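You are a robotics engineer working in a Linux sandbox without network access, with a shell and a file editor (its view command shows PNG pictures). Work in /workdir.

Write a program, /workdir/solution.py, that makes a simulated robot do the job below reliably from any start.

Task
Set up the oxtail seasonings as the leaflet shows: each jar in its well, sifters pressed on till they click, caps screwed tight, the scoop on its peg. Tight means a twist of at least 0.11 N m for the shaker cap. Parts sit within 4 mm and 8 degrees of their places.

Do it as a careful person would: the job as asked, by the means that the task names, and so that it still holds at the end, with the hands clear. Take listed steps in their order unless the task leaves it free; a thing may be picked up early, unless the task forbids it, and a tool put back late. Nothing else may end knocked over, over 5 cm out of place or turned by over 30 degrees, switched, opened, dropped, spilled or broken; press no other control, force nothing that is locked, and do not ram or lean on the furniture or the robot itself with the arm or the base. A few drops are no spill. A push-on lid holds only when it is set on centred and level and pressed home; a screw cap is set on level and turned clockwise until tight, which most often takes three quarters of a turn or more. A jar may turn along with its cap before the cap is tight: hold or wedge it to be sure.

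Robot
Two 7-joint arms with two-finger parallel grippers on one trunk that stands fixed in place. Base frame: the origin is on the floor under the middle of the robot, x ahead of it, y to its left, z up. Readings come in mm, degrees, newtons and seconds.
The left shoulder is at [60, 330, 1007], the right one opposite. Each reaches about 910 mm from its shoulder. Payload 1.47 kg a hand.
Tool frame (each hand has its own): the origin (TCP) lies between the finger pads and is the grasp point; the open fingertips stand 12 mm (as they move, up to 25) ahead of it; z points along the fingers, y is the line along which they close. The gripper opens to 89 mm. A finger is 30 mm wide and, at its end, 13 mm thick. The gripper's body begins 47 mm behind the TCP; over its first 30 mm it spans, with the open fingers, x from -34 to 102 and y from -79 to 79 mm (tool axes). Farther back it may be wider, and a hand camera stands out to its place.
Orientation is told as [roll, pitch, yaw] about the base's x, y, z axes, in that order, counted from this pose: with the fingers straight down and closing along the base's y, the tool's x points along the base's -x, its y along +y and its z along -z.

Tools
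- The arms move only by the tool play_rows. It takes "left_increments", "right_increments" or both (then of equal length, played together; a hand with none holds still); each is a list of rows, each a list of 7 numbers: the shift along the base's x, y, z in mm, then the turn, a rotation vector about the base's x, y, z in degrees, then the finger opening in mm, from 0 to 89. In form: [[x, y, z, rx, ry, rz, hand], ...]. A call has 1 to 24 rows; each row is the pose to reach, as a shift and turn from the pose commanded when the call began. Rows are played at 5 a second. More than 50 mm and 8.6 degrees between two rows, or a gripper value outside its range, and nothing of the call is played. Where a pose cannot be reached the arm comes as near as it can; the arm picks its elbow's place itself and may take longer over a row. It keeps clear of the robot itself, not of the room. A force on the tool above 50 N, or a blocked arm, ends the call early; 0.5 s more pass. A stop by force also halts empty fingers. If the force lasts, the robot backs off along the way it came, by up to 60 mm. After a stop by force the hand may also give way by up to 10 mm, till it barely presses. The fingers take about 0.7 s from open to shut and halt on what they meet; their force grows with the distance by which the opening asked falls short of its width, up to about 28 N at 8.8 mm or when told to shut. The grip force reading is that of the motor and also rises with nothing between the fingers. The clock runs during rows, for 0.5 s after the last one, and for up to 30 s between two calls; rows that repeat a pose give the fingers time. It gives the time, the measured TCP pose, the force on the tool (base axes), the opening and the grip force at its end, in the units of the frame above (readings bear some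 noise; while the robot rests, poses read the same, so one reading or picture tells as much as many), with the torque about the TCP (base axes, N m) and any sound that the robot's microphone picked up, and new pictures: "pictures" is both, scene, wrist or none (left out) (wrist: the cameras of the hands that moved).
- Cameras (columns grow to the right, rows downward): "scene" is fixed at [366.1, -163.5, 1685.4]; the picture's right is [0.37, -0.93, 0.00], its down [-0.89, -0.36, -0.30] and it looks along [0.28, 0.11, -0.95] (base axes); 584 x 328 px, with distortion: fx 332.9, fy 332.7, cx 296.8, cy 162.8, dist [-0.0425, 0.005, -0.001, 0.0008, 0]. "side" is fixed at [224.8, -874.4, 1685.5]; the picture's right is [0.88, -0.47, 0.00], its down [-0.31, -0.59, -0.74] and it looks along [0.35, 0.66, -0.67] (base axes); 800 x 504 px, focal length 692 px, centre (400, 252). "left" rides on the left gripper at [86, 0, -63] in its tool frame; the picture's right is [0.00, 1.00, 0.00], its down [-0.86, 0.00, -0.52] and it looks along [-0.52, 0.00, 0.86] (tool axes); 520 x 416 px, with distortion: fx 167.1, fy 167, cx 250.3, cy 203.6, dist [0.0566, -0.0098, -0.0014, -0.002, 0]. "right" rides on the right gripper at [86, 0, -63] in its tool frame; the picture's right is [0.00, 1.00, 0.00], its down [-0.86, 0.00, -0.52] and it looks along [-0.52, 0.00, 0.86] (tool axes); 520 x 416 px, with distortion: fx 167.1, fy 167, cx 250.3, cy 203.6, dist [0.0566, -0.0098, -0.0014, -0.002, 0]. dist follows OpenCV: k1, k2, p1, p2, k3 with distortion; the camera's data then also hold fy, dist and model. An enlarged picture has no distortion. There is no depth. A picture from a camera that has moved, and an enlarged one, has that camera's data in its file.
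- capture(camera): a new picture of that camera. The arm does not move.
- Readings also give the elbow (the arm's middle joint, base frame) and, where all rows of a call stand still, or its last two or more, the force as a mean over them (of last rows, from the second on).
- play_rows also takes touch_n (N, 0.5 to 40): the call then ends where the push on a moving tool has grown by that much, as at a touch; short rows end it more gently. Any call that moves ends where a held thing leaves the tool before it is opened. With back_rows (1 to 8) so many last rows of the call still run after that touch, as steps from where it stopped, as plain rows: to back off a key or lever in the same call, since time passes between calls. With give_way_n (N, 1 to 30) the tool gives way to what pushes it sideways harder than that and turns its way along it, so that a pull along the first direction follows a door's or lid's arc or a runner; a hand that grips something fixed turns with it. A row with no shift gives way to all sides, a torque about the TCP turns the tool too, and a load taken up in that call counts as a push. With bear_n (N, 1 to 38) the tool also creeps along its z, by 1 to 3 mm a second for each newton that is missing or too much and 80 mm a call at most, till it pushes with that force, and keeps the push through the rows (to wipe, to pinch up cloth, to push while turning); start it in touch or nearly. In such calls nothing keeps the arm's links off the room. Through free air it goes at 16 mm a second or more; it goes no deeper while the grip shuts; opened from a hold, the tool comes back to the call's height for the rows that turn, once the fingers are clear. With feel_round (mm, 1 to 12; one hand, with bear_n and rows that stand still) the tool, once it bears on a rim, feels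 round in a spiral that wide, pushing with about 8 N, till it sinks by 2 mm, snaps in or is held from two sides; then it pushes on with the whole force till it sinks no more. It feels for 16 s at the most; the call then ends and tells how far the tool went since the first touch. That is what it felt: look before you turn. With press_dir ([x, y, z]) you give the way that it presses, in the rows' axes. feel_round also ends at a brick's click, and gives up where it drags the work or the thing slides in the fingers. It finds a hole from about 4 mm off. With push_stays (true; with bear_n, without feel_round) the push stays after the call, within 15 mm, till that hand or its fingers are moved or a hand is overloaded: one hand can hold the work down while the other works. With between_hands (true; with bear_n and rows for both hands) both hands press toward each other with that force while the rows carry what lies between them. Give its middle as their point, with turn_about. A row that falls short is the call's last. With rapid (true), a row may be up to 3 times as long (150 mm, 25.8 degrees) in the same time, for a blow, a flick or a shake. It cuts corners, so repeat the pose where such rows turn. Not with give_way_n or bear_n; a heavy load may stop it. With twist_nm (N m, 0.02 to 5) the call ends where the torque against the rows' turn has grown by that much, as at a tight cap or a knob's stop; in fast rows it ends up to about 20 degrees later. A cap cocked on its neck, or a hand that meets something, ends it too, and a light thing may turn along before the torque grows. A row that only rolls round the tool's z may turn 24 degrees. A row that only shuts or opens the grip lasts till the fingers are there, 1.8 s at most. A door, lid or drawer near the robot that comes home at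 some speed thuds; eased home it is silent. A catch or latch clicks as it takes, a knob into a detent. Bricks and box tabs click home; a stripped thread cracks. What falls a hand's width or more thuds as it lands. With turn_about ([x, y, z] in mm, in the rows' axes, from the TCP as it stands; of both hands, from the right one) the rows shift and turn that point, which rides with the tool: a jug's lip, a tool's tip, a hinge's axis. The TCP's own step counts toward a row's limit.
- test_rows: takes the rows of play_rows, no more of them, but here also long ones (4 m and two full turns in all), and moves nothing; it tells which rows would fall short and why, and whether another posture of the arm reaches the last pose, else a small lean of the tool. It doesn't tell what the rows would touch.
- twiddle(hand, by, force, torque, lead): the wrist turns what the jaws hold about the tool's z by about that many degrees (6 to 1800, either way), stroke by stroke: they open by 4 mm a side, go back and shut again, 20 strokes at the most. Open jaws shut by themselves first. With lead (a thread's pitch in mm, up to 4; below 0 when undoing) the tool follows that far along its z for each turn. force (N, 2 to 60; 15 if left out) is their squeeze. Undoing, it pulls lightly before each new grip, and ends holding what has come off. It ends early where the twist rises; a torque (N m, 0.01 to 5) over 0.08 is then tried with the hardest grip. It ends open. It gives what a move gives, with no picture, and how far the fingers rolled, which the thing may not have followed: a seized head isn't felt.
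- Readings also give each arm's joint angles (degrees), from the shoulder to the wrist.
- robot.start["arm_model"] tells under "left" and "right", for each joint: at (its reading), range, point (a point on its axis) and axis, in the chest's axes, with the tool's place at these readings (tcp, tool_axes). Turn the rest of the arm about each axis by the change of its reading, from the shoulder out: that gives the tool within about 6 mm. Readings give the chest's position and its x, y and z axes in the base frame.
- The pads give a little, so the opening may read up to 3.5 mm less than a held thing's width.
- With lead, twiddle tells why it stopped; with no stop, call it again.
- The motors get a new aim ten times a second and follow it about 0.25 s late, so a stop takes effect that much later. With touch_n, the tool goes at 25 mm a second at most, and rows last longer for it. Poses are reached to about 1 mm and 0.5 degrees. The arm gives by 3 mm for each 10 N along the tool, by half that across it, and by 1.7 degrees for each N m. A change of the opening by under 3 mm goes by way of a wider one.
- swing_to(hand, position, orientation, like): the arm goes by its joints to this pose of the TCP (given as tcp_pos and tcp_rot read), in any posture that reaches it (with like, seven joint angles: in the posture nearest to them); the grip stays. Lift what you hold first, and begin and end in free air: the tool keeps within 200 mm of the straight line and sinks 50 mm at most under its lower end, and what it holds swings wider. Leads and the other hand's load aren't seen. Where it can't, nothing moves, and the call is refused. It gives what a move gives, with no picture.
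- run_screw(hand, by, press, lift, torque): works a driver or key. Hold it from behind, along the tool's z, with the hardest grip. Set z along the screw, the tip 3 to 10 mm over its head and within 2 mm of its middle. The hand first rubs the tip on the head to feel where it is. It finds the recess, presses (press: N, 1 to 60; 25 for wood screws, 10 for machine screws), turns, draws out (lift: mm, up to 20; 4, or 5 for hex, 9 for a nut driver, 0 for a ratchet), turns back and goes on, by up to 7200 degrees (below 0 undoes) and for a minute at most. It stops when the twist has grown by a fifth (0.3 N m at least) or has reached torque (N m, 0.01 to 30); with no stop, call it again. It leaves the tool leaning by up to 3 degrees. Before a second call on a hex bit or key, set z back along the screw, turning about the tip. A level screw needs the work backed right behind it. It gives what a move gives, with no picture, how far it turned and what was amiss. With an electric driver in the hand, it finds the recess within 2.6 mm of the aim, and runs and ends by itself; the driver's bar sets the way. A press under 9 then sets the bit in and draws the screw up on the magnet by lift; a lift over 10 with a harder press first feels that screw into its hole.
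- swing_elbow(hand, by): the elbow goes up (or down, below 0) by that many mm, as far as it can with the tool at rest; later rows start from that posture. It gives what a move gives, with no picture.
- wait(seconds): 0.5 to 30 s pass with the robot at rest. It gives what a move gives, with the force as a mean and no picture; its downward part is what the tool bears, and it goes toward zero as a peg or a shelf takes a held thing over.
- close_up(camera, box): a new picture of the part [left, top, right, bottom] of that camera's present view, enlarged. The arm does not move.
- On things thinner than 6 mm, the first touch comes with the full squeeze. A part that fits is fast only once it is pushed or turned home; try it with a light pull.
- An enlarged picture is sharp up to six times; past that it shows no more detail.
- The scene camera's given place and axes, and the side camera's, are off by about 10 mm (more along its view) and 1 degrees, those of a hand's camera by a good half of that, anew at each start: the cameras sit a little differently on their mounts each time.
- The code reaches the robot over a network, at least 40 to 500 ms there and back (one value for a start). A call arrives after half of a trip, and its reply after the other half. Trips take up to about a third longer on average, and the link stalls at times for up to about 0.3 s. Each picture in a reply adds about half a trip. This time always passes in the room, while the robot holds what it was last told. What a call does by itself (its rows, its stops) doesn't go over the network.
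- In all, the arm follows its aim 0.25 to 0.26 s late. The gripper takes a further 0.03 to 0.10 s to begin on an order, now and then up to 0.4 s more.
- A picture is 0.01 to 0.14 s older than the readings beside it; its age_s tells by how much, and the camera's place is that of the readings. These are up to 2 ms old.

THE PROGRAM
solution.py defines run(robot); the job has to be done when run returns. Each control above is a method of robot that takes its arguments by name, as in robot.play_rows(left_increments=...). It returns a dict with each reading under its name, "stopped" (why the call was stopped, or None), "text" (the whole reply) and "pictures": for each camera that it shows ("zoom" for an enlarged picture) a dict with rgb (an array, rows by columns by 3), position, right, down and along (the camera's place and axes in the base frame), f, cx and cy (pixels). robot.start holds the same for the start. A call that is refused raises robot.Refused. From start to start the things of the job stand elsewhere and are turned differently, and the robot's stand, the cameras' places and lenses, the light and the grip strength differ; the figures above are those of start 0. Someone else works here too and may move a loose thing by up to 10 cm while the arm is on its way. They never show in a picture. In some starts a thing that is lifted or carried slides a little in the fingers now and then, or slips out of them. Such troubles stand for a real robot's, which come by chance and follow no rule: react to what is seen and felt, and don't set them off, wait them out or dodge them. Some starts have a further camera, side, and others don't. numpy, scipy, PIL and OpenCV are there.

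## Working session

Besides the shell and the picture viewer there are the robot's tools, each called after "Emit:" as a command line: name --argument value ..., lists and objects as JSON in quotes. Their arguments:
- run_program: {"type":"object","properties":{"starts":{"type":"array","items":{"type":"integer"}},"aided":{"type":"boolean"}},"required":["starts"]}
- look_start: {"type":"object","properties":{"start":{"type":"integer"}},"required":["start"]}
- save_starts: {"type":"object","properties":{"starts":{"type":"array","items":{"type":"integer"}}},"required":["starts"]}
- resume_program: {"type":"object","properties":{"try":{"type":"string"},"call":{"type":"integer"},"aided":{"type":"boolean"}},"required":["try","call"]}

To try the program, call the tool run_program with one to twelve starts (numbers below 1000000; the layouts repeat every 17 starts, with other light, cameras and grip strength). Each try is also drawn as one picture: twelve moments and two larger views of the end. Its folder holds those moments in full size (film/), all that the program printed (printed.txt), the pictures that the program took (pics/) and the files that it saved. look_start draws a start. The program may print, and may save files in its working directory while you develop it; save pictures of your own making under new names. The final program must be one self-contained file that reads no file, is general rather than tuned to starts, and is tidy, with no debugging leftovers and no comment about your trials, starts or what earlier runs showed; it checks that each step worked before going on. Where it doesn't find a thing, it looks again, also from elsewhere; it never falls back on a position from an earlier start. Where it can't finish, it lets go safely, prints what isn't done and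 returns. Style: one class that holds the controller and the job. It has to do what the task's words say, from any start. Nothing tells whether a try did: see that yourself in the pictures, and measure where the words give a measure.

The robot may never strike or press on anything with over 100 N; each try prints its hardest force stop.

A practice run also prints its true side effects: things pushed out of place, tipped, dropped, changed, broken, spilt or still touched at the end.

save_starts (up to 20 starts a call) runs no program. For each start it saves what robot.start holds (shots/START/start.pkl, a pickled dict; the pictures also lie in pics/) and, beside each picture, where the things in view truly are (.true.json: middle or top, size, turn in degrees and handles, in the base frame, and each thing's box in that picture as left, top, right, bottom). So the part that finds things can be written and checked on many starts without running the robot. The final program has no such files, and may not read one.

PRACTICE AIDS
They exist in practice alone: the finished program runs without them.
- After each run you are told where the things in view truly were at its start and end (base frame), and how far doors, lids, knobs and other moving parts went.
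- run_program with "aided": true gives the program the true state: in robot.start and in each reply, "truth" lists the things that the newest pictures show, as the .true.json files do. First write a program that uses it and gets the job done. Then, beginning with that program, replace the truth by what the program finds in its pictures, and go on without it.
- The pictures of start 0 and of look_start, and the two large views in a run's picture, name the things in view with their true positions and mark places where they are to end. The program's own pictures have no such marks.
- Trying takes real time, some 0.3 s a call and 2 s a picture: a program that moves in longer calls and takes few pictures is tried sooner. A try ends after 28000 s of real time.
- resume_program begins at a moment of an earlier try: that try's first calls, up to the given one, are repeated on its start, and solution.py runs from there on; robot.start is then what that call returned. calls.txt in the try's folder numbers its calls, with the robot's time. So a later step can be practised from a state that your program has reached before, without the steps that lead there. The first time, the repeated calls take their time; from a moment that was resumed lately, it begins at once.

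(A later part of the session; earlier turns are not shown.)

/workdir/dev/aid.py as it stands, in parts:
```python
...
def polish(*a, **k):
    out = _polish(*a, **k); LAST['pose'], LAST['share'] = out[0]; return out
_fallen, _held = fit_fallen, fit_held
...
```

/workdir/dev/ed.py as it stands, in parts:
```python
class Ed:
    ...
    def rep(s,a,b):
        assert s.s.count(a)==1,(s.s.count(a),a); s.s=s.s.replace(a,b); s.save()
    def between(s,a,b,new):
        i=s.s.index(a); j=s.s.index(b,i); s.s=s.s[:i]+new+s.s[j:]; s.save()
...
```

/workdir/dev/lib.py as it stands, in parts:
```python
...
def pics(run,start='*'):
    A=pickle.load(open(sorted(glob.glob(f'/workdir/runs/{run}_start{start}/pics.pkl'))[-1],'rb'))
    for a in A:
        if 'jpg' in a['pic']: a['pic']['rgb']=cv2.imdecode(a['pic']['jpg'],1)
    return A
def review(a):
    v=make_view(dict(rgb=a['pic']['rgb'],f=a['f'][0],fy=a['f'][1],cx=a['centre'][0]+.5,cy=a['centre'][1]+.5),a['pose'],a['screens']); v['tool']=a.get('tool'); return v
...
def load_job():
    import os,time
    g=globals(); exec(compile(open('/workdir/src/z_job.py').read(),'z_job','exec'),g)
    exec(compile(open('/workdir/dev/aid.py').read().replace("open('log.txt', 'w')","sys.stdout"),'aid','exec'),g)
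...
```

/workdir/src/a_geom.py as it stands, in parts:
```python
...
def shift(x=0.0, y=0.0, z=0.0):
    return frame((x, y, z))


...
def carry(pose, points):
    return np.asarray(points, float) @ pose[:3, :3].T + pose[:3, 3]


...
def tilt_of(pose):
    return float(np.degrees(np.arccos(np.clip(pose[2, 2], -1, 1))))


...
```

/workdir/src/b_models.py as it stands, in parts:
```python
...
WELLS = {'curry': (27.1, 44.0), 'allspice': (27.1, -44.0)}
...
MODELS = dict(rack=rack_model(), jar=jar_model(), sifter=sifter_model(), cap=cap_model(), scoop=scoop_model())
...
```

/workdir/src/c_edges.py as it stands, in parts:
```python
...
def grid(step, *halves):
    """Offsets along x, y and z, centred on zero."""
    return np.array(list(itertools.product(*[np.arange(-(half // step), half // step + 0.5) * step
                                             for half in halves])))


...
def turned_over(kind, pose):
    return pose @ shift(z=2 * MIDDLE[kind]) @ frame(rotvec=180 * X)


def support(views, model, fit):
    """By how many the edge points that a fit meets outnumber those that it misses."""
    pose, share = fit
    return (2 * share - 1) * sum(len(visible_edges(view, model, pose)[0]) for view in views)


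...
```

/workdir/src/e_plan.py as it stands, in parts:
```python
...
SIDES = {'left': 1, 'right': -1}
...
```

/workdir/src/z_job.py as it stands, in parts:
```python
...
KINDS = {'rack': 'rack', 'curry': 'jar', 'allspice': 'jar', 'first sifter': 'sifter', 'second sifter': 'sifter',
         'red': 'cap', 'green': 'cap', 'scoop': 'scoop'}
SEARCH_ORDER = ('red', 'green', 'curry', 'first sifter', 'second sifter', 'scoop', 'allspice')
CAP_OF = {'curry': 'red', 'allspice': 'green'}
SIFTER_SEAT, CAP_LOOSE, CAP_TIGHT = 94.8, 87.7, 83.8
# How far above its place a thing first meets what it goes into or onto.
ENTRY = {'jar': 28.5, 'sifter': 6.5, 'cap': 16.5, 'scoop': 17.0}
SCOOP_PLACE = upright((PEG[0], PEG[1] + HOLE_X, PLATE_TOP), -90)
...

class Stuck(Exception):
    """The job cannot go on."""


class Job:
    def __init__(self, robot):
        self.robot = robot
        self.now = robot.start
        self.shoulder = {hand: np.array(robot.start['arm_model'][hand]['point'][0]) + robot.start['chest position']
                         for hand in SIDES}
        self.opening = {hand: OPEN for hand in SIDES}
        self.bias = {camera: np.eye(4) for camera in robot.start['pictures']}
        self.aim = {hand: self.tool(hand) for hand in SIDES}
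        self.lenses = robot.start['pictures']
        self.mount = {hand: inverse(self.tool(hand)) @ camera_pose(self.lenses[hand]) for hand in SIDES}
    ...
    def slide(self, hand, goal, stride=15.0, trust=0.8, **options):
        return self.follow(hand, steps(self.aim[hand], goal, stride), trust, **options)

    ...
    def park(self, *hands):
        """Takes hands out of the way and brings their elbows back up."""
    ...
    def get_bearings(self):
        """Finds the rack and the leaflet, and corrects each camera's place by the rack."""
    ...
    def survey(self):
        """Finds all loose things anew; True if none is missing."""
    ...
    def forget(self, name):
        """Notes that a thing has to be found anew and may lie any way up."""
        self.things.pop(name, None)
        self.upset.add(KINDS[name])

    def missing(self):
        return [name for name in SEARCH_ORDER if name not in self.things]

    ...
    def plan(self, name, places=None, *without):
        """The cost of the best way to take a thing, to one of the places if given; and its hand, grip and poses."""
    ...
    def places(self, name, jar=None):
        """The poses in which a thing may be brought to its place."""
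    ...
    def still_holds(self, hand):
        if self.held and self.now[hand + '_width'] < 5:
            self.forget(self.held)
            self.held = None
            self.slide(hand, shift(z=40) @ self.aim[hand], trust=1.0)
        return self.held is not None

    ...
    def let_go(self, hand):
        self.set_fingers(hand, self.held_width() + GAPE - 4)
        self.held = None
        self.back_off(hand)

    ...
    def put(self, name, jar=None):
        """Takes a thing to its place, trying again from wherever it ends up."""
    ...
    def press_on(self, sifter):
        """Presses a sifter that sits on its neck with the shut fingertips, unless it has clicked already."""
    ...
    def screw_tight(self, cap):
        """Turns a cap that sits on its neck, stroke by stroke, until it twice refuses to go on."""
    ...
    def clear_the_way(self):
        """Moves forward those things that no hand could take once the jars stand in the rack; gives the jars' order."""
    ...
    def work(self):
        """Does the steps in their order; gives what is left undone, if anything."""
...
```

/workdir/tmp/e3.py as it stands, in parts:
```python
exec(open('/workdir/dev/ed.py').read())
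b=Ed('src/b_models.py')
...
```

```bash
cd /workdir; sed -n 440,870p src/z_job.py
```

```text
            return alike(kind, rack @ shift(*WELLS[name], PLATE_TOP))
        return alike(kind, self.things[jar] @ shift(z=SIFTER_SEAT if kind == 'sifter' else CAP_LOOSE))

    def cargo(self, jar):
        """A jar and what sits on it."""
        if jar is None:
            return []
        return [name for name in self.placed if np.linalg.norm(self.things[name][:2, 3] - self.things[jar][:2, 3]) < 15]

    def free_place(self, hand, lie=np.eye(4), shunned=()):
        """A roomy spot of bare table where the hand can put the held thing, lying as given; None if there is none."""
        rack, points = self.things['rack'], lump_skin(LUMPS[KINDS[self.held]])
        obstacles = self.obstacles() + [(rack @ shift(*well, PLATE_TOP), LUMPS['jar']) for well in WELLS.values()]
        lie, spots = shift(z=-carry(lie, points)[:, 2].min()) @ lie, []
        for x, y, yaw in itertools.product(range(540, 700, 20), range(-300, 401, 20), range(0, 360, 30)):
            pose = upright((x, y, self.table), yaw) @ lie
            body = carry(pose, points)
            if body[:, 0].min() > self.front() and all(distance(pose, other) > 30 for other in shunned):
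                room = min(clearance(body, obstacles, 50.0), 1.5 * at_cells(self.gaps, body).min())
                if room > 12:
                    spots.append((0.08 * abs(y - rack[1, 3]) + 0.08 * abs(x - 590) - room, pose))
        best = (np.inf, None)
        for cost, pose in sorted(spots, key=lambda spot: spot[0]):
            if cost + 3 < best[0]:
                strain, _ = self.stance(hand, self.held, [pose], inverse(self.in_hand), 25)
                best = min(best, (cost + strain, pose), key=lambda option: option[0])
        return best[1]

    def meetings(self, giver):
        """Poses in the air for the held thing, each with a grip that the other hand can then take; the best first."""
        kind, taker, held = KINDS[self.held], OTHER[giver], inverse(self.in_hand)
        giving = [(held, [lump(*part) for part in finger_boxes(self.held_width()) + BODY + CAMERA_BODY])]
        options = []
        for pitch, turn, over in itertools.product((0, -15, 15), alike(kind, np.eye(4)), (False, True)):
            for cost, grip in grips(kind, pitch):
                cost, grip = (cost + 60, turned_over(kind, turn) @ grip) if over else (cost, turn @ grip)
                room = min(clearance(carry(grip @ shift(z=-back), hand_skin(WIDTHS[kind] + GAPE)), giving, 12.0)
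                           for back in (0, 20, 40, 60))
                if room < 3:
                    continue
                facing = Rotation.align_vectors([SIDES[taker] * Y], [held[:3, 2] - grip[:3, 2]])[0]
                for roll in range(0, 360, 15):
                    pose = frame(MEETING, roll * Y) @ frame(rotvec=facing.as_rotvec(degrees=True)) @ shift(z=-MIDDLE[kind])
                    tools = {giver: pose @ held, taker: pose @ grip}
                    effort = sum(awkwardness(self.shoulder[hand], [tool]) + 20 * tool[2, 2]
                                 + abs(twist(self.shoulder[hand], tool) - 180) ** 2 / 2000 for hand, tool in tools.items())
                    if effort < np.inf and all(tool[2, 2] < 0.2 for tool in tools.values()):
                        options.append((cost + abs(pitch) / 3 + 30 / room + effort, pose, grip))
        return [option[1:] for option in sorted(options, key=lambda option: option[0])]

    # ------------------------------------------------------------ taking and leaving

    def take(self, name, hand, grip, source):
        """Picks a thing up. If that fails, the thing's pose is either corrected or forgotten."""
        kind = KINDS[name]
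        self.call_up(hand)
        self.opening[hand] = width_at(kind, grip) + GAPE
        above = within_reach(self.shoulder[hand], shift(z=70 if kind != 'jar' else 45) @ source @ grip @ shift(z=-45))
        seen = self.examine(hand, name, source, 14, 8) if self.travel(hand, above) else None
        if seen is not None and self.stance(hand, name, [seen], grip, 25)[0] == np.inf:
            self.things[name] = seen
            return False
        if seen is not None:
            near = self.slide(hand, seen @ grip @ shift(z=-62 if kind == 'jar' else -48), touch_n=4)
            seen = self.examine(hand, name, seen, 5, 3) if near else None
        del self.things[name]
        if seen is None or not self.grasp(name, hand, grip, seen):
            return False
        self.slide(hand, shift(z=25) @ self.aim[hand], 9.0)
        return self.still_holds(hand)

    def grasp(self, name, hand, grip, seen):
        """Moves in on a thing from near by and shuts the fingers on it; backs off if they do not find it."""
        width, goal = width_at(KINDS[name], grip), seen @ grip
        if self.slide(hand, goal @ shift(z=-20), touch_n=4) and self.slide(hand, goal @ shift(z=-4.5), touch_n=4):
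            self.slide(hand, goal, trust=0.4, touch_n=4)
            self.set_fingers(hand, 0)
        if not self.closed_on(hand, width):
            self.forget(name)
            self.set_fingers(hand, width + GAPE)
            self.back_off(hand)
            return False
        self.held, self.in_hand = name, inverse(self.tool(hand)) @ seen
        self.in_hand[1, 3] = inverse(grip)[1, 3]
        self.in_hand[:3, :3] = inverse(squared(grip))[:3, :3]
        return True

    def hand_over(self, giver):
        """Passes a thing that is held the wrong way up to the other hand; gives the hand that then has it."""
        name, taker, width = self.held, OTHER[giver], self.held_width()
        model = MODELS[KINDS[name]]
        self.opening[taker] = WIDTHS[KINDS[name]] + GAPE
        for pose, grip in self.meetings(giver)[:12:4]:
            goals = {giver: self.holding_at(pose), taker: pose @ grip @ shift(z=-60)}
            ready = {hand: hanging(shift(y=120 * SIDES[hand]) @ goal) for hand, goal in goals.items()}
            met = (all(self.travel(hand, ready[hand]) for hand in goals) and self.still_holds(giver)
                   and all(self.slide(hand, goals[hand], 25.0) and self.arrived(hand, goals[hand]) for hand in goals))
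            passed = False
            if self.still_holds(giver) and met:
                pose = self.tool(giver) @ self.in_hand
                view = self.look_at(taker, name, pose, 22)
                view['screens'] = [view['screens'][0], (self.tool(giver), finger_boxes(width))]
                seeds = search(view, model, [pose], grid(2.0, 12, 12, 12), 1.5)
                seen, share = polish([view], model, seeds, (3, 3, 3, 2, 2, 2))[0]
                passed = self.grasp(name, taker, grip, seen if share > ENOUGH_EDGES else pose)
            if passed:
                self.set_fingers(giver, width + GAPE)
                self.back_off(giver)
            for hand in (giver, taker) if passed else (taker, giver):
                if self.aim[hand][2, 2] > -0.99 and self.aim[hand][2, 3] > MEETING[2] - 80:
                    self.slide(hand, ready[hand], 25.0)
            if passed or not self.held:
                break
        holder = taker if self.held and not self.opening[taker] else giver
        self.park(OTHER[holder])
        return holder

    def still_holds(self, hand):
        if self.held and self.now[hand + '_width'] < 5:
            self.forget(self.held)
            self.held = None
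            self.slide(hand, shift(z=40) @ self.aim[hand], trust=1.0)
        return self.held is not None

    def holding_at(self, pose):
        """The tool pose that brings the held thing to this pose."""
        return pose @ inverse(self.in_hand)

    def height_over(self, hand, place):
        return (self.tool(hand) @ self.in_hand)[2, 3] - place[2, 3]

    def overhang(self, place):
        """How far the fingertips stand out below the held thing when it lies as at this place."""
        thing = carry(place, lump_skin(LUMPS[KINDS[self.held]]))
        return max(0.0, thing[:, 2].min() - carry(self.holding_at(place), hand_skin(self.held_width()))[:, 2].min())

    def can_reach(self, hand, place):
        """Whether the arm can bring the held thing to a place, as it now lies in the fingers."""
        shoulder, goal = self.shoulder[hand], self.holding_at(place)
        return (stretch(shoulder, goal) < STRETCH + 6 and goal[2, 2] < -0.5
                and wrist_room(shoulder, goal, self.obstacles()) > -2)

    def hover(self, hand, place, height):
        """Holds the thing steady at a height over a place, having seen how it lies in the fingers."""
        goal = within_reach(self.shoulder[hand], self.holding_at(shift(z=height + 22) @ place))
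        there = self.travel(hand, goal)
        if not (self.still_holds(hand) and there):
            return False
        self.measure_held(hand)
        if not self.can_reach(hand, place):
            return False
        for rise in (12, 5, 0):
            goal = self.holding_at(shift(z=height + rise) @ place)
            if not (self.slide(hand, goal, touch_n=3) and self.still_holds(hand)):
                return False
        return self.arrived(hand, goal)

    def sink(self, hand, place, push):
        """Lowers the held thing toward a place until it touches; gives how far short it stays."""
        self.slide(hand, self.holding_at(shift(z=-7) @ place), 4.0, touch_n=push)
        return self.height_over(hand, place)

    def feel_in(self, hand, force):
        """Feels round for the way in and pushes home, then takes the push off again."""
        self.play(hand, [self.aim[hand]] * 3, bear_n=force, feel_round=5, press_dir=DOWN)
        if self.now[hand + '_force'][2] > 2:
            self.play(hand, [shift(z=min(self.now[hand + '_force'][2] / 1.6, 15)) @ self.aim[hand]] * 3)

    def let_go(self, hand):
        self.set_fingers(hand, self.held_width() + GAPE - 4)
        self.held = None
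        self.back_off(hand)

    def confirm(self, hand, name, place):
        """Notes where a thing now is; True if a picture shows it within 3 mm and 5 degrees of its place."""
        place = self.things[name] = upright(place[:3, 3], heading(place[:3, 0]))
        seen = None
        for turn in (None, 130, 200):
            if turn is None or self.travel(hand, self.lookout(hand, carry(place, 20 * Z), turn, -12, 160)):
                pose = self.examine(hand, name, place, 6, 6)
                if pose is not None:
                    seen = self.things[name] = pose
                    if distance(seen, place) < 3 and np.linalg.norm(turn_between(seen, place)) < 5:
                        return True
        if seen is None:
            self.forget(name)
        return False

    def set_down(self, hand):
        """Stands the held thing on a free spot of the table, or failing that lays it there as it is held."""
        name, tried = self.held, []
        for pitch in (None, None, None, np.clip(tool_angles(self.aim[hand])[1], -40, 20), 0, 0):
            lie = np.eye(4) if pitch is None else tool_pose((0, 0, 0), 0, pitch) @ self.in_hand
            place = self.free_place(hand, upright(-lie[:3, 3]) @ lie, tried) if self.still_holds(hand) else None
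            if place is None:
                continue
            tried.append(place)
            if (self.hover(hand, place, 6 + self.overhang(place)) and self.sink(hand, place, 3) < 4 + self.overhang(place)
                    and self.still_holds(hand)):
                self.let_go(hand)
                if pitch is None:
                    self.confirm(hand, name, place)
                else:
                    self.forget(name)
        if self.held:
            raise Stuck(f'there is no room to put the {name} down')

    def put_aside(self, name):
        """Stands a thing on a free spot from which it can be taken better."""
        _, plan = self.plan(name)
        if plan is None:
            return False
        hand, grip, source, _ = plan
        if self.take(name, hand, grip, source):
            for _ in range(2):
                if self.held and self.free_place(hand) is None:
                    hand = self.hand_over(hand)
            self.set_down(hand)
        return True

    # ------------------------------------------------------------ the steps
    # Each seat_ method begins with the thing held just over its place and tells whether it went home.

    def seat_jar(self, hand, place):
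        if self.sink(hand, place, 6) > 4 and self.still_holds(hand):
            self.feel_in(hand, 8)
        return self.height_over(hand, place) < 8

    def seat_sifter(self, hand, place):
        self.sink(hand, place, 3)
        if not self.clicked() and self.still_holds(hand):
            self.feel_in(hand, 20)
        return self.clicked() or distance(self.tool(hand) @ self.in_hand, place) < 3.5

    def seat_cap(self, hand, place):
        """Hooks the tilted cap's low edge over the sifter, which draws the jar's neck in line, then levels it."""
        low_side = unit((self.shoulder[hand] - place[:3, 3]) * (1, 1, 0))

        def at(aside, tilt, height):
            foot = place[:3, 3] + aside * low_side + (ENTRY['cap'] + height) * Z
            return self.holding_at(frame(foot, tilt * np.cross(Z, low_side)) @ frame(-place[:3, 3]) @ place)

        way = [at(6, HOOK_TILT, 1.5), at(-3.5, HOOK_TILT, 1.5), at(-3.5, 0, -5), at(0, 0, -8)]
        hooked = (self.slide(hand, at(6, HOOK_TILT, 14)) and self.slide(hand, at(6, HOOK_TILT, 7), touch_n=3)
                  and self.follow(hand, [pose for a, b in zip([self.aim[hand]] + way, way)
                                         for pose in steps(a, b, 2.0, 2.0)], 0.0, touch_n=4))
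        return hooked and self.height_over(hand, place) < ENTRY['cap'] - 4 and self.sink(hand, place, 4) < 8

    def seat_scoop(self, hand, place):
        """Lowers the scoop over its peg. Where it meets the peg's top or a rib, it circles under a light push."""
        depth = 2.5 + min(self.overhang(place), 3)
        short = self.sink(hand, place, 3)
        for _ in range(3):
            if not depth < short < ENTRY['scoop'] + 1 or not self.still_holds(hand):
                break
            middle = self.holding_at(shift(z=short) @ place)
            circles = [shift(*(1.2 + k / 9) * upright((0, 0, 0), 45 * k)[:2, 0]) @ middle for k in range(20)]
            self.play(hand, circles + [middle] * 2, bear_n=2, press_dir=DOWN)
            if self.height_over(hand, place) < short - 2:
                self.play(hand, [self.aim[hand]] * 10, bear_n=3, press_dir=DOWN, give_way_n=1.5)
            short = self.height_over(hand, place)
        return short <= depth

    def seat(self, hand, place):
        """Brings the held thing home, lifting it and looking anew where it meets an edge."""
        kind = KINDS[self.held]
        method = dict(jar=self.seat_jar, sifter=self.seat_sifter, cap=self.seat_cap, scoop=self.seat_scoop)[kind]
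        self.sounds = ''
        for nudge in ((0, 0), (0, 0), (0, 1.2), (0, -1.2), (1.2, 0), (-1.2, 0)):
            if not self.can_reach(hand, place) or kind == 'sifter' and self.overhang(place) > 2:
                break
            aimed = shift(*nudge) @ place
            home = self.hover(hand, aimed, ENTRY[kind] + (14 if kind == 'cap' else 4)) and method(hand, aimed)
            if not self.still_holds(hand):
                return False
            if home:
                self.let_go(hand)
                return True
            self.slide(hand, shift(z=ENTRY[kind] + 12 - min(self.height_over(hand, place), ENTRY[kind]))
                       @ self.aim[hand], 6.0)
        name = self.held
        self.set_down(hand)
        self.forget(name)
        return False

    def put(self, name, jar=None):
        """Takes a thing to its place, trying again from wherever it ends up."""
        for _ in range(8):
            if self.missing() and not self.survey():
                return False
            _, plan = self.plan(name, self.places(name, jar), *self.cargo(jar))
            if plan is None:
                if not self.put_aside(name):
                    return False
                continue
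            hand, grip, source, place = plan
            if not (self.take(name, hand, grip, source) and self.seat(hand, place)):
                continue
            if not self.confirm(hand, name, place):
                if not self.clicked():
                    continue
                self.things[name] = place
            self.placed.add(name)
            return True
        return False

    def press_on(self, sifter):
        """Presses a sifter that sits on its neck with the shut fingertips, unless it has clicked already."""
        if self.clicked():
            return True
        top = self.things[sifter] @ shift(z=SIFTER_HEIGHT)
        options = [(abs(pitch) / 3 + strain, hand, pose @ grip)
                   for hand, pitch in itertools.product(SIDES, PITCHES) for grip in [low_grip(0, pitch, 0, 0)]
                   for strain, pose in [self.stance(hand, sifter, alike('sifter', top), grip, 25, *self.placed)]]
        cost, hand, touching = min(options, key=lambda option: option[0])
        self.call_up(hand)
        self.opening[hand] = 0.0
        if cost == np.inf or not self.travel(hand, shift(z=25) @ touching):
            return False
        self.slide(hand, shift(z=10) @ touching)
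        self.slide(hand, shift(z=-5) @ touching, 3.0, touch_n=3)
        for force in (15, 30):
            if not self.clicked():
                self.play(hand, [self.aim[hand]] * 10, bear_n=force, press_dir=DOWN)
        self.slide(hand, shift(z=60) @ touching)
        self.slide(hand, shift(z=70) @ touching)
        return self.clicked()

    def strokes(self, cap):
        """The hand, the grip and the spins of the best clockwise stroke on a cap."""
        best, obstacles = (-np.inf, None), self.obstacles(*self.cargo(cap))
        for hand, pitch in itertools.product(SIDES, (0, -5, -10, -15, -20, -25)):
            grip, centre = grips('cap', pitch)[0][1], self.things[cap][:3, 3]
            middle = heading(centre - self.shoulder[hand]) + 180
            spins = [middle]
            while len(spins) < 21 and all(self.strain(hand, [upright(centre, spin) @ grip], 46 + GAPE, obstacles) < 14
                                          for spin in (spins[0] + 6, spins[-1] - 6)):
                spins = [spins[0] + 6] + spins + [spins[-1] - 6]
            merit = len(spins) - abs(pitch) / 8 + 2 * (self.aim[hand][0, 3] > 400)
            if len(spins) > 4 and merit > best[0]:
                best = (merit, (hand, grip, spins))
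        return best[1]

    def screw_tight(self, cap):
        """Turns a cap that sits on its neck, stroke by stroke, until it twice refuses to go on."""
        plan = self.strokes(cap)
        if plan is None:
            return False
        hand, grip, spins = plan
        centre = self.things[cap][:3, 3]

        def at(spin, sunk):
            return upright(centre - sunk * Z, spin) @ grip

        self.call_up(hand)
        self.opening[hand] = WIDTHS['cap'] + GAPE - 2
        if not (self.travel(hand, at(spins[0], 0) @ shift(z=-50)) and self.slide(hand, at(spins[0], 0) @ shift(z=-25))
                and self.slide(hand, at(spins[0], 0), touch_n=4)):
            return False
        turned, refusals = 0.0, 0
        while turned < 1100 and refusals < 2:
            self.set_fingers(hand, 0)
            if not self.closed_on(hand, WIDTHS['cap']):
                break
            way = spins[1:] if not refusals else np.arange(spins[0] - 2, spins[0] - 41, -2)
            free = self.follow(hand, [at(spin, 1.5 + (spins[0] - spin) / 120) for spin in way], 0.0, twist_nm=0.25)
            stroke = (spins[0] - tool_angles(self.tool(hand))[0] + 20) % 360 - 20
            turned += stroke
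            refusals = 0 if free else refusals + 1
            self.set_fingers(hand, WIDTHS['cap'] + GAPE - 2)
            if refusals < 2:
                self.follow(hand, [at(spin, 0) for spin in spins[::-1] if spin > spins[0] - stroke] or [at(spins[0], 0)])
        self.set_fingers(hand, WIDTHS['cap'] + GAPE - 2)
        self.back_off(hand)
        seen = self.examine(hand, cap, shift(z=CAP_TIGHT - CAP_LOOSE) @ self.things[cap], 6, 0, 3.0)
        if seen is not None:
            self.things[cap] = seen
        return refusals == 2 and turned > 200 and seen is not None

    def clear_the_way(self):
        """Moves forward those things that no hand could take once the jars stand in the rack; gives the jars' order."""
        def blocked(name, jars):
            loose = dict(self.things)
            self.things.update({jar: self.places(jar)[0] for jar in jars})
            cost = self.plan(name)[0]
            self.things = loose
            return cost

        for name in SEARCH_ORDER:
            if KINDS[name] != 'jar' and name in self.things and blocked(name, WELLS) > blocked(name, ()) + 12:
                self.put_aside(name)
        if self.missing():
            self.survey()
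        return min(itertools.permutations(WELLS), key=lambda jars: blocked(jars[0], ()) + blocked(jars[1], jars[:1]))

    def work(self):
        """Does the steps in their order; gives what is left undone, if anything."""
        if not self.get_bearings():
            return 'everything: the rack was not found'
        if not self.survey():
            return 'everything: not found: ' + ', '.join(self.missing())
        for jar in self.clear_the_way():
            if not self.put(jar):
                return f'the {jar} jar in its well, and all later steps'
        for jar in WELLS:
            sifter = min((name for name in KINDS if KINDS[name] == 'sifter' and name not in self.placed),
                         key=lambda name: self.plan(name, self.places(name, jar), jar)[0] if name in self.things else 0)
            if not (self.put(sifter, jar) and self.press_on(sifter)):
                return f'the sifter on the {jar} jar, and all later steps'
        for jar, cap in CAP_OF.items():
            if not (self.put(cap, jar) and self.screw_tight(cap)):
                return f'the {cap} cap tight on the {jar} jar, and all later steps'
        if not self.put('scoop'):
            return 'the scoop on its peg'
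        return None

    def run(self):
        undone = self.work()
        self.park(*SIDES)
        print('Not done: ' + undone if undone else 'All steps are done.')


def run(robot):
    Job(robot).run()
```

```bash
cd /workdir; cat dev/aid.py dev/lib.py dev/sum.py dev/build.sh dev/drop2.py dev/l.sh dev/show.py dev/ed.py; ls runs | tail -8; ls tmp | head -50; df -h . | tail -1
```

```text
import copy, pickle, time, traceback
STATES = {}
LOG = open('log.txt', 'w')
PICS = []
def log(*a):
    print(' '.join(map(str, a)).replace(', ', ','), file=LOG, flush=True)
def r1(v): return (np.round(np.asarray(v, float), 1) + 0.0).tolist()
TRUE = {'square curry jar': 'jar', 'square allspice jar': 'jar', 'sifter': 'sifter', 'shaker cap': 'cap', 'measuring scoop': 'scoop'}
MID = {'jar': 50.3, 'sifter': 4.4, 'cap': 11.4, 'scoop': 9}
def off(truth, name, pose):
    """estimate minus truth"""
    if pose is None or not truth: return ''
    k = KINDS[name]; c = carry(pose, MID[k] * Z)
    T = [t for t in truth if TRUE.get(t['name']) == k]
    if not T: return 'no truth'
    t = min(T, key=lambda t: np.linalg.norm(c - t['centre']))
    return f"off{r1(c - t['centre'])} yaw{wrap(heading(pose[:3,0]) - t['yaw'], MODELS[k]['period'] or 1e-3):.0f} tilt{tilt_of(pose):.0f}/{t['tilt']}"
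class Spy:
    def __init__(self, robot): self.r = robot; self.start = robot.start; self.Refused = robot.Refused; self.truth = robot.start.get('truth'); self.n = 0
    def __getattr__(self, k):
        def call(**a):
            try: out = getattr(self.r, k)(**a)
            except self.Refused as e: log('  ! REFUSED', k, e); raise
            if k == 'swing_to': log('  ! swing', a['hand'], out[a['hand'] + '_joint angles'], out['stopped'])
            if k == 'test_rows' and 'every row is in reach' not in out: log('  ! test', out['text'][:200].split('\n')[0])
            self.truth = out.get('truth'); self.n += 1
            if self.n > 1100 or out.get('time', 0) > 2600: raise RuntimeError('practice cut off')
            return out
        return call
def save(): pickle.dump(PICS, open('pics.pkl', 'wb')); pickle.dump(STATES, open('states.pkl', 'wb'))
def resumed(robot, number, state=None):
    spy = Spy(robot); now = robot.start
    spy.start = pickle.load(open(f'/workdir/shots/{number}/start.pkl', 'rb'))
    job = Aid(spy); job.now = now; job.aim = {h: job.tool(h) for h in SIDES}
    job.__dict__.update(state or {})
    return job
def true_of(truth, name, near):
    return min((t for t in truth if TRUE.get(t['name']) == KINDS[name]), key=lambda t: np.linalg.norm(near - np.array(t['centre'])))
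_fit, _polish = fit_standing, polish
LAST = {}
def polish(*a, **k):
    out = _polish(*a, **k); LAST['pose'], LAST['share'] = out[0]; return out
_fallen, _held = fit_fallen, fit_held
def fit_held(*a):
    out = _held(*a); LAST['held'] = out[1]; return out
def fit_fallen(views, kind, *a):
    pose, share = _fallen(views, kind, *a)
    PICS[-1].update(fit=pose, name={'jar': 'curry', 'cap': 'red'}.get(kind, kind))
    log(f'  p{len(PICS) - 1} fallen', kind, f'{share:.2f}', r1(carry(pose, MIDDLE[kind] * Z)), f'tilt {tilt_of(pose):.0f}', off(PICS[-1]['truth'], PICS[-1]['name'].replace('sifter', 'first sifter'), pose))
    return pose, share
def short(v):
    if isinstance(v, np.ndarray) and v.shape == (4, 4): return str(np.round(v[:3, 3]).astype(int).tolist())
    if isinstance(v, (str, int, float, bool, np.bool_, type(None))): return str(v)
    return '.'
def traced(name):
    def method(self, *a, **k):
        log(f'>{name}', *map(short, a), f"@{getattr(self.robot, 'n', 0)}")
        STATES[(name, getattr(self.robot, 'n', 0))] = copy.deepcopy(({k: v for k, v in self.__dict__.items() if k not in ('robot', 'now', 'lenses', 'gaps')}, a))
        STATES[(name, getattr(self.robot, 'n', 0))][0]['gaps'] = self.gaps
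        out = getattr(super(Aid, self), name)(*a, **k)
        if (isinstance(out, (bool, np.bool_)) and not out) or name in ('calibrate_hand', 'screw_tight'): log(f'<{name}', short(out))
        return out
    return method
class Aid(Job):
    def play(self, hand, poses, trust=1.0, **options):
        ok = super().play(hand, poses, trust, **options)
        n = self.now; t = self.tool(hand); goal = poses[-1]
        err = np.r_[t[:3,3]-goal[:3,3], np.linalg.norm(turn_between(goal,t))]
        flag = not ok or n.get('heard') or options.keys() - {'touch_n'} or np.linalg.norm(err) > 6 or np.linalg.norm(n[hand + '_force']) > 4.5
        log('  !' if flag else '  .', f"{n['time']:.0f}s #{self.robot.n} {hand[0]} n{len(poses)} {options or ''} at{r1(t[:3,3])} a{np.round(tool_angles(t)).astype(int).tolist()} e{r1(err)} F{r1(n.get(hand+'_mean force', n[hand+'_force']))} T{n[hand+'_torque']} w{n[hand+'_width']} j{np.round(n[hand+'_joint angles'][:3]).astype(int).tolist()}",
            (n['stopped'] or '').split('): ')[-1][:40], *[f'{k[-12:]}={v}' for k, v in n.items() if k not in self.robot.start and k not in ('stopped', 'text') and 'allow a turn' not in k and 'mean force' not in k and 'stopped' not in k and k != 'truth'])
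        return ok
    def look(self, camera, centre=None, radius=0.0):
        v = super().look(camera, centre, radius)
        PICS.append(dict(camera=camera, things=dict(self.things), held=self.held, in_hand=self.in_hand, truth=self.robot.truth, time=self.now['time'], radius=radius,
                         pic=dict(jpg=cv2.imencode('.jpg', v['rgb'].clip(0, 255).astype(np.uint8), [1, 95, cv2.IMWRITE_JPEG_SAMPLING_FACTOR, cv2.IMWRITE_JPEG_SAMPLING_FACTOR_444])[1]), **{k: v[k] for k in v if k in ('pose', 'f', 'centre', 'tool', 'screens')}))
        return v
    def examine(self, camera, name, guess, *a):
        pose = super().examine(camera, name, guess, *a)
        PICS[-1].update(name=name, guess=guess, args=a, fit=LAST['pose'], share=LAST['share'], ok=pose is not None)
        log(f'  p{len(PICS) - 1} examine', camera, name, f"{LAST['share']:.2f}", 'moved', r1((LAST['pose'] - guess)[:3, 3]), off(self.robot.truth, name, LAST['pose']), '' if pose is not None else 'REJECTED')
        return pose
    def meetings(self, giver):
        out = super().meetings(giver)
        log('  meetings', len(out), [(r1((p @ inverse(self.in_hand))[:3, 2]), r1((p @ g)[:3, 2]), round(twist(self.shoulder[giver], p @ inverse(self.in_hand))), round(twist(self.shoulder[OTHER[giver]], p @ g))) for p, g in out[:1]])
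        return out
    def measure_held(self, hand):
        before = self.in_hand
        out = super().measure_held(hand); tool = PICS[-1]['tool']
        PICS[-1].update(name=self.held, fit=tool @ self.in_hand, guess=tool @ before)
        log(f'  p{len(PICS) - 1} held', out, f"{LAST['held']:.2f}", r1((self.in_hand - before)[:3, 3]), f'{np.linalg.norm(turn_between(before, self.in_hand)):.0f}', 'prior', off(self.robot.truth, self.held, tool @ before), 'now', off(self.robot.truth, self.held, tool @ self.in_hand))
        return out
    def take(self, name, hand, grip, source):
        log('>take', name, hand, np.round(tool_angles(source @ grip)).tolist(), r1(grip[:3, 3]), f'@{self.robot.n}')
        out = super().take(name, hand, grip, source)
        if not out: log('<take False')
        return out
    def calibrate_hand(self, hand):
        out = super().calibrate_hand(hand); c = self.correction[hand]
        log('calibrated', hand, r1(c[:3, 3]), np.round(turn_between(np.eye(4), c), 2).tolist(), None if out is None else (r1(out[:3, 3]), round(heading(out[:3, 0]), 2)))
        return out
for _n in ('hand_over', 'inspect', 'grasp', 'put', 'put_aside', 'survey', 'screw_tight', 'confirm', 'feel_in', 'seat', 'set_down', 'press_on', 'hover', 'seat_cap', 'seat_jar', 'seat_sifter', 'seat_scoop'): setattr(Aid, _n, traced(_n))
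def run(robot):
    try: Aid(Spy(robot)).run()
    finally: save()
import glob,pickle,sys,json
for f in sorted(glob.glob('/workdir/src/[a-y]_*.py')): exec(compile(open(f).read(),f,'exec'))
np.set_printoptions(precision=2,suppress=True,linewidth=170)
def draw(view,model,pose,im=None,k=2,col=(0,255,0)):
    if im is None: im=cv2.resize(view['rgb'].astype(np.uint8)[:,:,::-1],None,fx=k,fy=k,interpolation=cv2.INTER_CUBIC)
    p,_=visible_edges(view,model,pose)
    for u in project(view,carry(pose,p)): cv2.circle(im,tuple(np.round(((u+.5)*k-.5)*8).astype(int)),8,col,-1,cv2.LINE_AA,3)
    return im
def tile(ims,n,name,size=None):
    h=max(i.shape[0] for i in ims); w=max(i.shape[1] for i in ims)
    out=np.zeros((h*((len(ims)+n-1)//n),w*n,3),np.uint8)
    for k,i in enumerate(ims): out[k//n*h:k//n*h+i.shape[0],k%n*w:k%n*w+i.shape[1]]=i
    if size: out=cv2.resize(out,None,fx=size,fy=size,interpolation=cv2.INTER_AREA)
    cv2.imwrite('/workdir/tmp/'+name+'.png',out)
def pics(run,start='*'):
    A=pickle.load(open(sorted(glob.glob(f'/workdir/runs/{run}_start{start}/pics.pkl'))[-1],'rb'))
    for a in A:
        if 'jpg' in a['pic']: a['pic']['rgb']=cv2.imdecode(a['pic']['jpg'],1)
    return A
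def review(a):
    v=make_view(dict(rgb=a['pic']['rgb'],f=a['f'][0],fy=a['f'][1],cx=a['centre'][0]+.5,cy=a['centre'][1]+.5),a['pose'],a['screens']); v['tool']=a.get('tool'); return v
class Fake:
    def __init__(s,n): s.start=pickle.load(open(f'/workdir/shots/{n}/start.pkl','rb'))
def load_job():
    import os,time
    g=globals(); exec(compile(open('/workdir/src/z_job.py').read(),'z_job','exec'),g)
    exec(compile(open('/workdir/dev/aid.py').read().replace("open('log.txt', 'w')","sys.stdout"),'aid','exec'),g)
def state(run,start,key=None,call=None):
    S=pickle.load(open(sorted(glob.glob(f'/workdir/runs/{run}_start{start}/states.pkl'))[-1],'rb'))
    k=[k for k in S if k[0]==key and (call is None or k[1]==call)][0]
    j=Job(Fake(int(start)%17 if int(start)>56 else int(start))); j.__dict__.update(S[k][0]); return j,S[k][1]
"""sum.py RUN [starts]: one line per try, and its unusual events"""
import glob,re,sys
for d in sorted(glob.glob(f'/workdir/runs/{sys.argv[1]}_start*'),key=lambda d:int(d.split('start')[-1])):
    n=d.split('start')[-1]
    if sys.argv[2:] and n not in sys.argv[2:]: continue
    L=open(d+'/log.txt').read().split('\n'); print('==',n,open(d+'/printed.txt').read().strip()[-150:])
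    cur='';out=[]
    for l in L:
        m=re.match(r'>(put|screw_tight|put_aside) (.*) @(\d+)',l)
        if m: cur=f'{m[2]}@{m[3]}'
        ev=None
        if l.startswith('<') and 'True' not in l: ev=l
        elif l.startswith(('>survey','>put_aside','>set_down','>feel_in')) and cur: ev=' '.join(l.split()[:1])
        elif l.startswith('>put_aside'): ev=l
        elif 'REJECTED' in l: ev=' '.join(l.split()[i] for i in (0,2,3))+' '+re.search(r' (\d\.\d\d) ',l)[1]+' REJ'
        elif 'left the tool' in l: ev='LEFT '+l.split()[2]
        elif 'REFUSED' in l or '! test' in l or 'the arm can' in l: ev=l.strip()[:20]+'..'+l[l.find('(row'):][:70]
        elif '! swing' in l: ev='swing'
        elif ' held ' in l and 'prior' in l and 'free' not in l:
            m=re.search(r'held (\w+) (\S+) (\S+) (\d+)',l)
            if m[1]=='False' or max(map(abs,eval(m[3])))>2.9 or int(m[4])>3: ev=f'{l.split()[0]} held {m[2]} {m[3]} {m[4]}'
        elif l.startswith('DROP') or l.startswith('>hand_over'): ev=l
        elif 'heard=' in l and 'heard=snap' not in l: ev='HEARD '+l[l.find('heard='):][:30]
        if ev: out.append((cur,ev))
    last=None;s=''
    for c,e in out:
        s+=(f'\n  [{c}] ' if c!=last else '; ')+e; last=c
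    print('\n'.join(x[:420] for x in s[1:].replace('swing; ','').replace('; swing','').split('\n') if not x.endswith('] swing') and not x.endswith('] >feel_in')))
#!/bin/bash
cd /workdir; cat src/*.py > solution.py; for f in "$@"; do cat $f >> solution.py; done; python3 -m py_compile solution.py


import random
class Drop(Aid):
    """Practice only: opens the fingers once per chosen thing on its way, then lets the real program recover."""
    chosen = None
    def hover(self, hand, place, height):
        if self.chosen is None:
            random.seed(int(abs(self.things['rack'][1, 3]) * 1000) + SEED)
            self.chosen = set(random.sample(POOL, COUNT))
            log('CHOSEN', self.chosen)
        key = KINDS[self.held]
        if key in self.chosen and height > 8 and (key != 'jar' or True):
            self.chosen.discard(key)
            goal = within_reach(self.shoulder[hand], self.holding_at(shift(z=height + 22) @ place))
            path = self.open_route(hand, goal)
            high = [k for k, p in enumerate(path or []) if (p @ self.in_hand)[2, 3] > self.table + HIGH]
            if high:
                k = random.choice(high); first = max(0, k - 4)
                if first and not self.follow(hand, path[:first]): return self.still_holds(hand) and False
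                rows = self.rows(hand, (path + path[-1:] * 4)[first:k + 3])
                for i, row in enumerate(rows[hand + '_increments']):
                    if first + i >= k - 1: row[6] = self.held_width() + 14
                self.now = self.robot.play_rows(**rows); self.aim[hand] = self.tool(hand)
                log('DROP', self.held, 'from', np.round(carry(inverse(self.things['rack']), (path[k] @ self.in_hand)[:3, 3])).tolist())
                self.opening[hand] = self.held_width() + 14
                self.slide(hand, shift(z=30) @ self.aim[hand], trust=1.0)
                self.set_fingers(hand, 0)
                return self.still_holds(hand) and False
        return super().hover(hand, place, height)
SEED, POOL, COUNT, HIGH = 0, ['sifter', 'cap', 'scoop'], 2, 50
def run(robot):
    try: Drop(Spy(robot)).run()
    finally: save()
#!/bin/bash
# l.sh RUN START FROM_CALL LINES : compact log from a call on
f=$(ls -d /workdir/runs/$1_start$2 | tail -1)
sed -n "/[#@]$3\b/,\$p" $f/log.txt | head -$4 | sed -E "s/ j\[[^]]*\]//; s/ T\[[^]]*\]//; s/the force on the tool changed by as much/TOUCH/; s/\{'touch_n': ([0-9]+)\}/t\1/; s/\{'bear_n': ([0-9]+)[^}]*\}/bear\1/; s/\.0\b//g" | cut -c1-210
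exec(open('/workdir/dev/lib.py').read())
A=pics(sys.argv[1],sys.argv[2]); ims=[]
for i in sys.argv[3].split(','):
    a=A[int(i)]; im=a['pic']['rgb'][:,:,::-1].copy()
    if 'fit' in a and len(sys.argv)<6:
        K={'curry':'jar','allspice':'jar','red':'cap','green':'cap','scoop':'scoop'}.get(a['name'],'sifter')
        im=draw(review(a),MODELS[K],a['fit'],k=1)
    ims.append(im)
tile(ims,min(3,len(ims)),'a',float(sys.argv[4]) if len(sys.argv)>4 else 0.8)
class Ed:
    def __init__(s,p): s.p='/workdir/'+p; s.s=open(s.p).read()
    def rep(s,a,b):
        assert s.s.count(a)==1,(s.s.count(a),a); s.s=s.s.replace(a,b); s.save()
    def between(s,a,b,new):
        i=s.s.index(a); j=s.s.index(b,i); s.s=s.s[:i]+new+s.s[j:]; s.save()
    def save(s): open(s.p,'w').write(s.s)
031_start122
031_start123
031_start124
031_start125
032_start10
032_start14
032_start15
032_start2
H0.pkl
HG.pkl
P0.pkl
a.png
b.png
e1.py
e2.py
e3.py
fit0.pkl
fit1.pkl
fit10.pkl
fit11.pkl
fit12.pkl
fit13.pkl
fit14.pkl
fit15.pkl
fit16.pkl
fit2.pkl
fit3.pkl
fit4.pkl
fit5.pkl
fit6.pkl
fit7.pkl
fit8.pkl
fit9.pkl
held.pkl
held_c.pkl
m0.png
m1.png
racks.pkl
sc.png
t.py
/dev/vda        252G  4.4G   77G   6% /
```

```bash
cd /workdir; cat > tmp/e4.py <<'EOF'
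exec(open('/workdir/dev/ed.py').read())
z=Ed('src/z_job.py')
z.rep('''class Stuck(Exception):
    """The job cannot go on."""


class Job:
    def __init__(self, robot):
''','''class Job:
    def __init__(self, robot):
''')
z.rep('''        self.sounds = ''

    # ------------------------------------------------------------ moving
''','''        self.sounds = ''
        self.undone = [STEPS[kind].format(jar) for kind in ('jar', 'sifter', 'cap') for jar in WELLS] + [STEPS['scoop']]

    # ------------------------------------------------------------ moving
''')
z.rep('''CAP_OF = {'curry': 'red', 'allspice': 'green'}
''','''CAP_OF = {'curry': 'red', 'allspice': 'green'}
STEPS = {'jar': 'the {} jar in its well', 'sifter': 'the sifter clicked on the {} jar',
         'cap': 'the cap tight on the {} jar', 'scoop': 'the scoop on its peg'}
''')
z.rep('''        if self.held:
            raise Stuck(f'there is no room to put the {name} down')
''','''        if self.held:
            self.lay_down(hand)

    def lay_down(self, hand):
        """Lowers the held thing straight down until it rests on something, and lets go."""
        name = self.held
        self.slide(hand, shift(z=self.table - self.aim[hand][2, 3]) @ self.aim[hand], touch_n=3)
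        if self.still_holds(hand):
            self.let_go(hand)
            self.forget(name)
''')
z.between('''    def work(self):''','''def run(robot):''','''    def work(self):
        """Does the steps in their order and ticks each off; stops at one that fails."""
        if not (self.get_bearings() and self.survey()):
            return
        for jar in self.clear_the_way():
            if not self.put(jar):
                return
            self.undone.remove(STEPS['jar'].format(jar))
        for jar in WELLS:
            sifter = min((name for name in KINDS if KINDS[name] == 'sifter' and name not in self.placed),
                         key=lambda name: self.plan(name, self.places(name, jar), jar)[0] if name in self.things else 0)
            if not (self.put(sifter, jar) and self.press_on(sifter)):
                return
            self.undone.remove(STEPS['sifter'].format(jar))
        for jar, cap in CAP_OF.items():
            if not (self.put(cap, jar) and self.screw_tight(cap)):
                return
            self.undone.remove(STEPS['cap'].format(jar))
        if self.put('scoop'):
            self.undone.remove(STEPS['scoop'])

    def run(self):
        try:
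            self.work()
        except self.robot.Refused as refusal:
            print('The robot refused a call:', refusal)
        for hand in SIDES:
            if self.held and not self.opening[hand]:
                self.lay_down(hand)
        self.park(*SIDES)
        if self.undone and self.missing():
            print('Not found:', ', '.join(self.missing()))
        print('Not done: ' + '; '.join(self.undone) if self.undone else 'All steps are done.')


''')
EOF
python3 tmp/e4.py; grep -n Stuck src/*.py; dev/build.sh dev/aid.py; cat tmp/t.py
```

```text
exec(open('/workdir/dev/lib.py').read()); load_job()
import time
j,a=state('031','119','put_aside',313); t=time.time()
c,p=j.plan('scoop'); print(c,time.time()-t, p and (p[0],p[1][:3,3],tool_angles(p[1]),tool_angles(p[2]@p[1]),tool_angles(squared(p[1]))))
j,a=state('031','120','hover',64); j.in_hand=frame(rotvec=17*Y)@j.in_hand if tool_angles(j.holding_at(a[1]))[1]>tool_angles(a[1]@inverse(frame(rotvec=17*Y)@j.in_hand))[1] else frame(rotvec=-17*Y)@j.in_hand
print(tool_angles(j.holding_at(a[1])),j.can_reach('left',a[1])); t=time.time()
print(j.free_place('left'),time.time()-t)
for pitch in (-40,0):
    lie=tool_pose((0,0,0),0,pitch)@j.in_hand; p=j.free_place('left',upright(-lie[:3,3])@lie); print(p[:3,3],tilt_of(p),tool_angles(j.holding_at(p)),j.overhang(p))
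m=MODELS['scoop']
for run,st,idx in (('031',117,(49,50,51)),('031',117,(70,71,72)),('031',119,(56,57,58))):
    A=pics(run,st); V=[review(A[i]) for i in idx]; c=carry(A[idx[2]]['fit'],6*Z)
    for q in (A[idx[2]]['fit'],turned_over('scoop',A[idx[2]]['fit'])):
        f=polish(V,m,[q],(5,5,5,10,10,10))[0]; print('  ',carry(f[0],6*Z),f'{tilt_of(f[0]):.0f} {f[1]:.2f} {support(V,m,f):.0f}')
    p,s=fit_fallen(V,'scoop',c+grid(4.,12,12,12),739.5); print(carry(p,6*Z),tilt_of(p),s)
```

```bash
cd /workdir; cat > tmp/t.py <<'EOF'
exec(open('/workdir/dev/lib.py').read()); load_job()
import time
m=MODELS['scoop']
for run,st,idx in (('031',117,(49,50,51)),('031',117,(70,71,72)),('031',119,(56,57,58))):
    A=pics(run,st); V=[review(A[i]) for i in idx]; c=carry(A[idx[2]]['fit'],6*Z)
    for q in (A[idx[2]]['fit'],turned_over('scoop',A[idx[2]]['fit'])):
        f=polish(V,m,[q],(5,5,5,10,10,10))[0]; print('  ',carry(f[0],6*Z),f'{tilt_of(f[0]):.0f} {f[1]:.2f} {support(V,m,f):.0f}')
    p,s=_fallen(V,'scoop',c+grid(4.,12,12,12),739.5); print(carry(p,6*Z),tilt_of(p),s)
EOF
timeout 500 python3 tmp/t.py
```

```text
   [793.87 236.56 746.72] 178 0.64 114
   [793.7  235.91 743.25] 3 0.79 203
[793.55 236.36 747.75] 177.45530409301216 0.6925309832959622
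   [567.43  56.99 748.96] 177 0.80 258
   [567.6   56.74 743.43] 3 0.68 136
[567.42  56.99 749.  ] 176.57431917029396 0.8006813717821696
   [652.93 -50.93 755.37] 17 0.83 244
   [653.39 -51.21 756.45] 168 0.69 158
[652.84 -50.96 755.5 ] 14.945702921334377 0.8466623861501511
```

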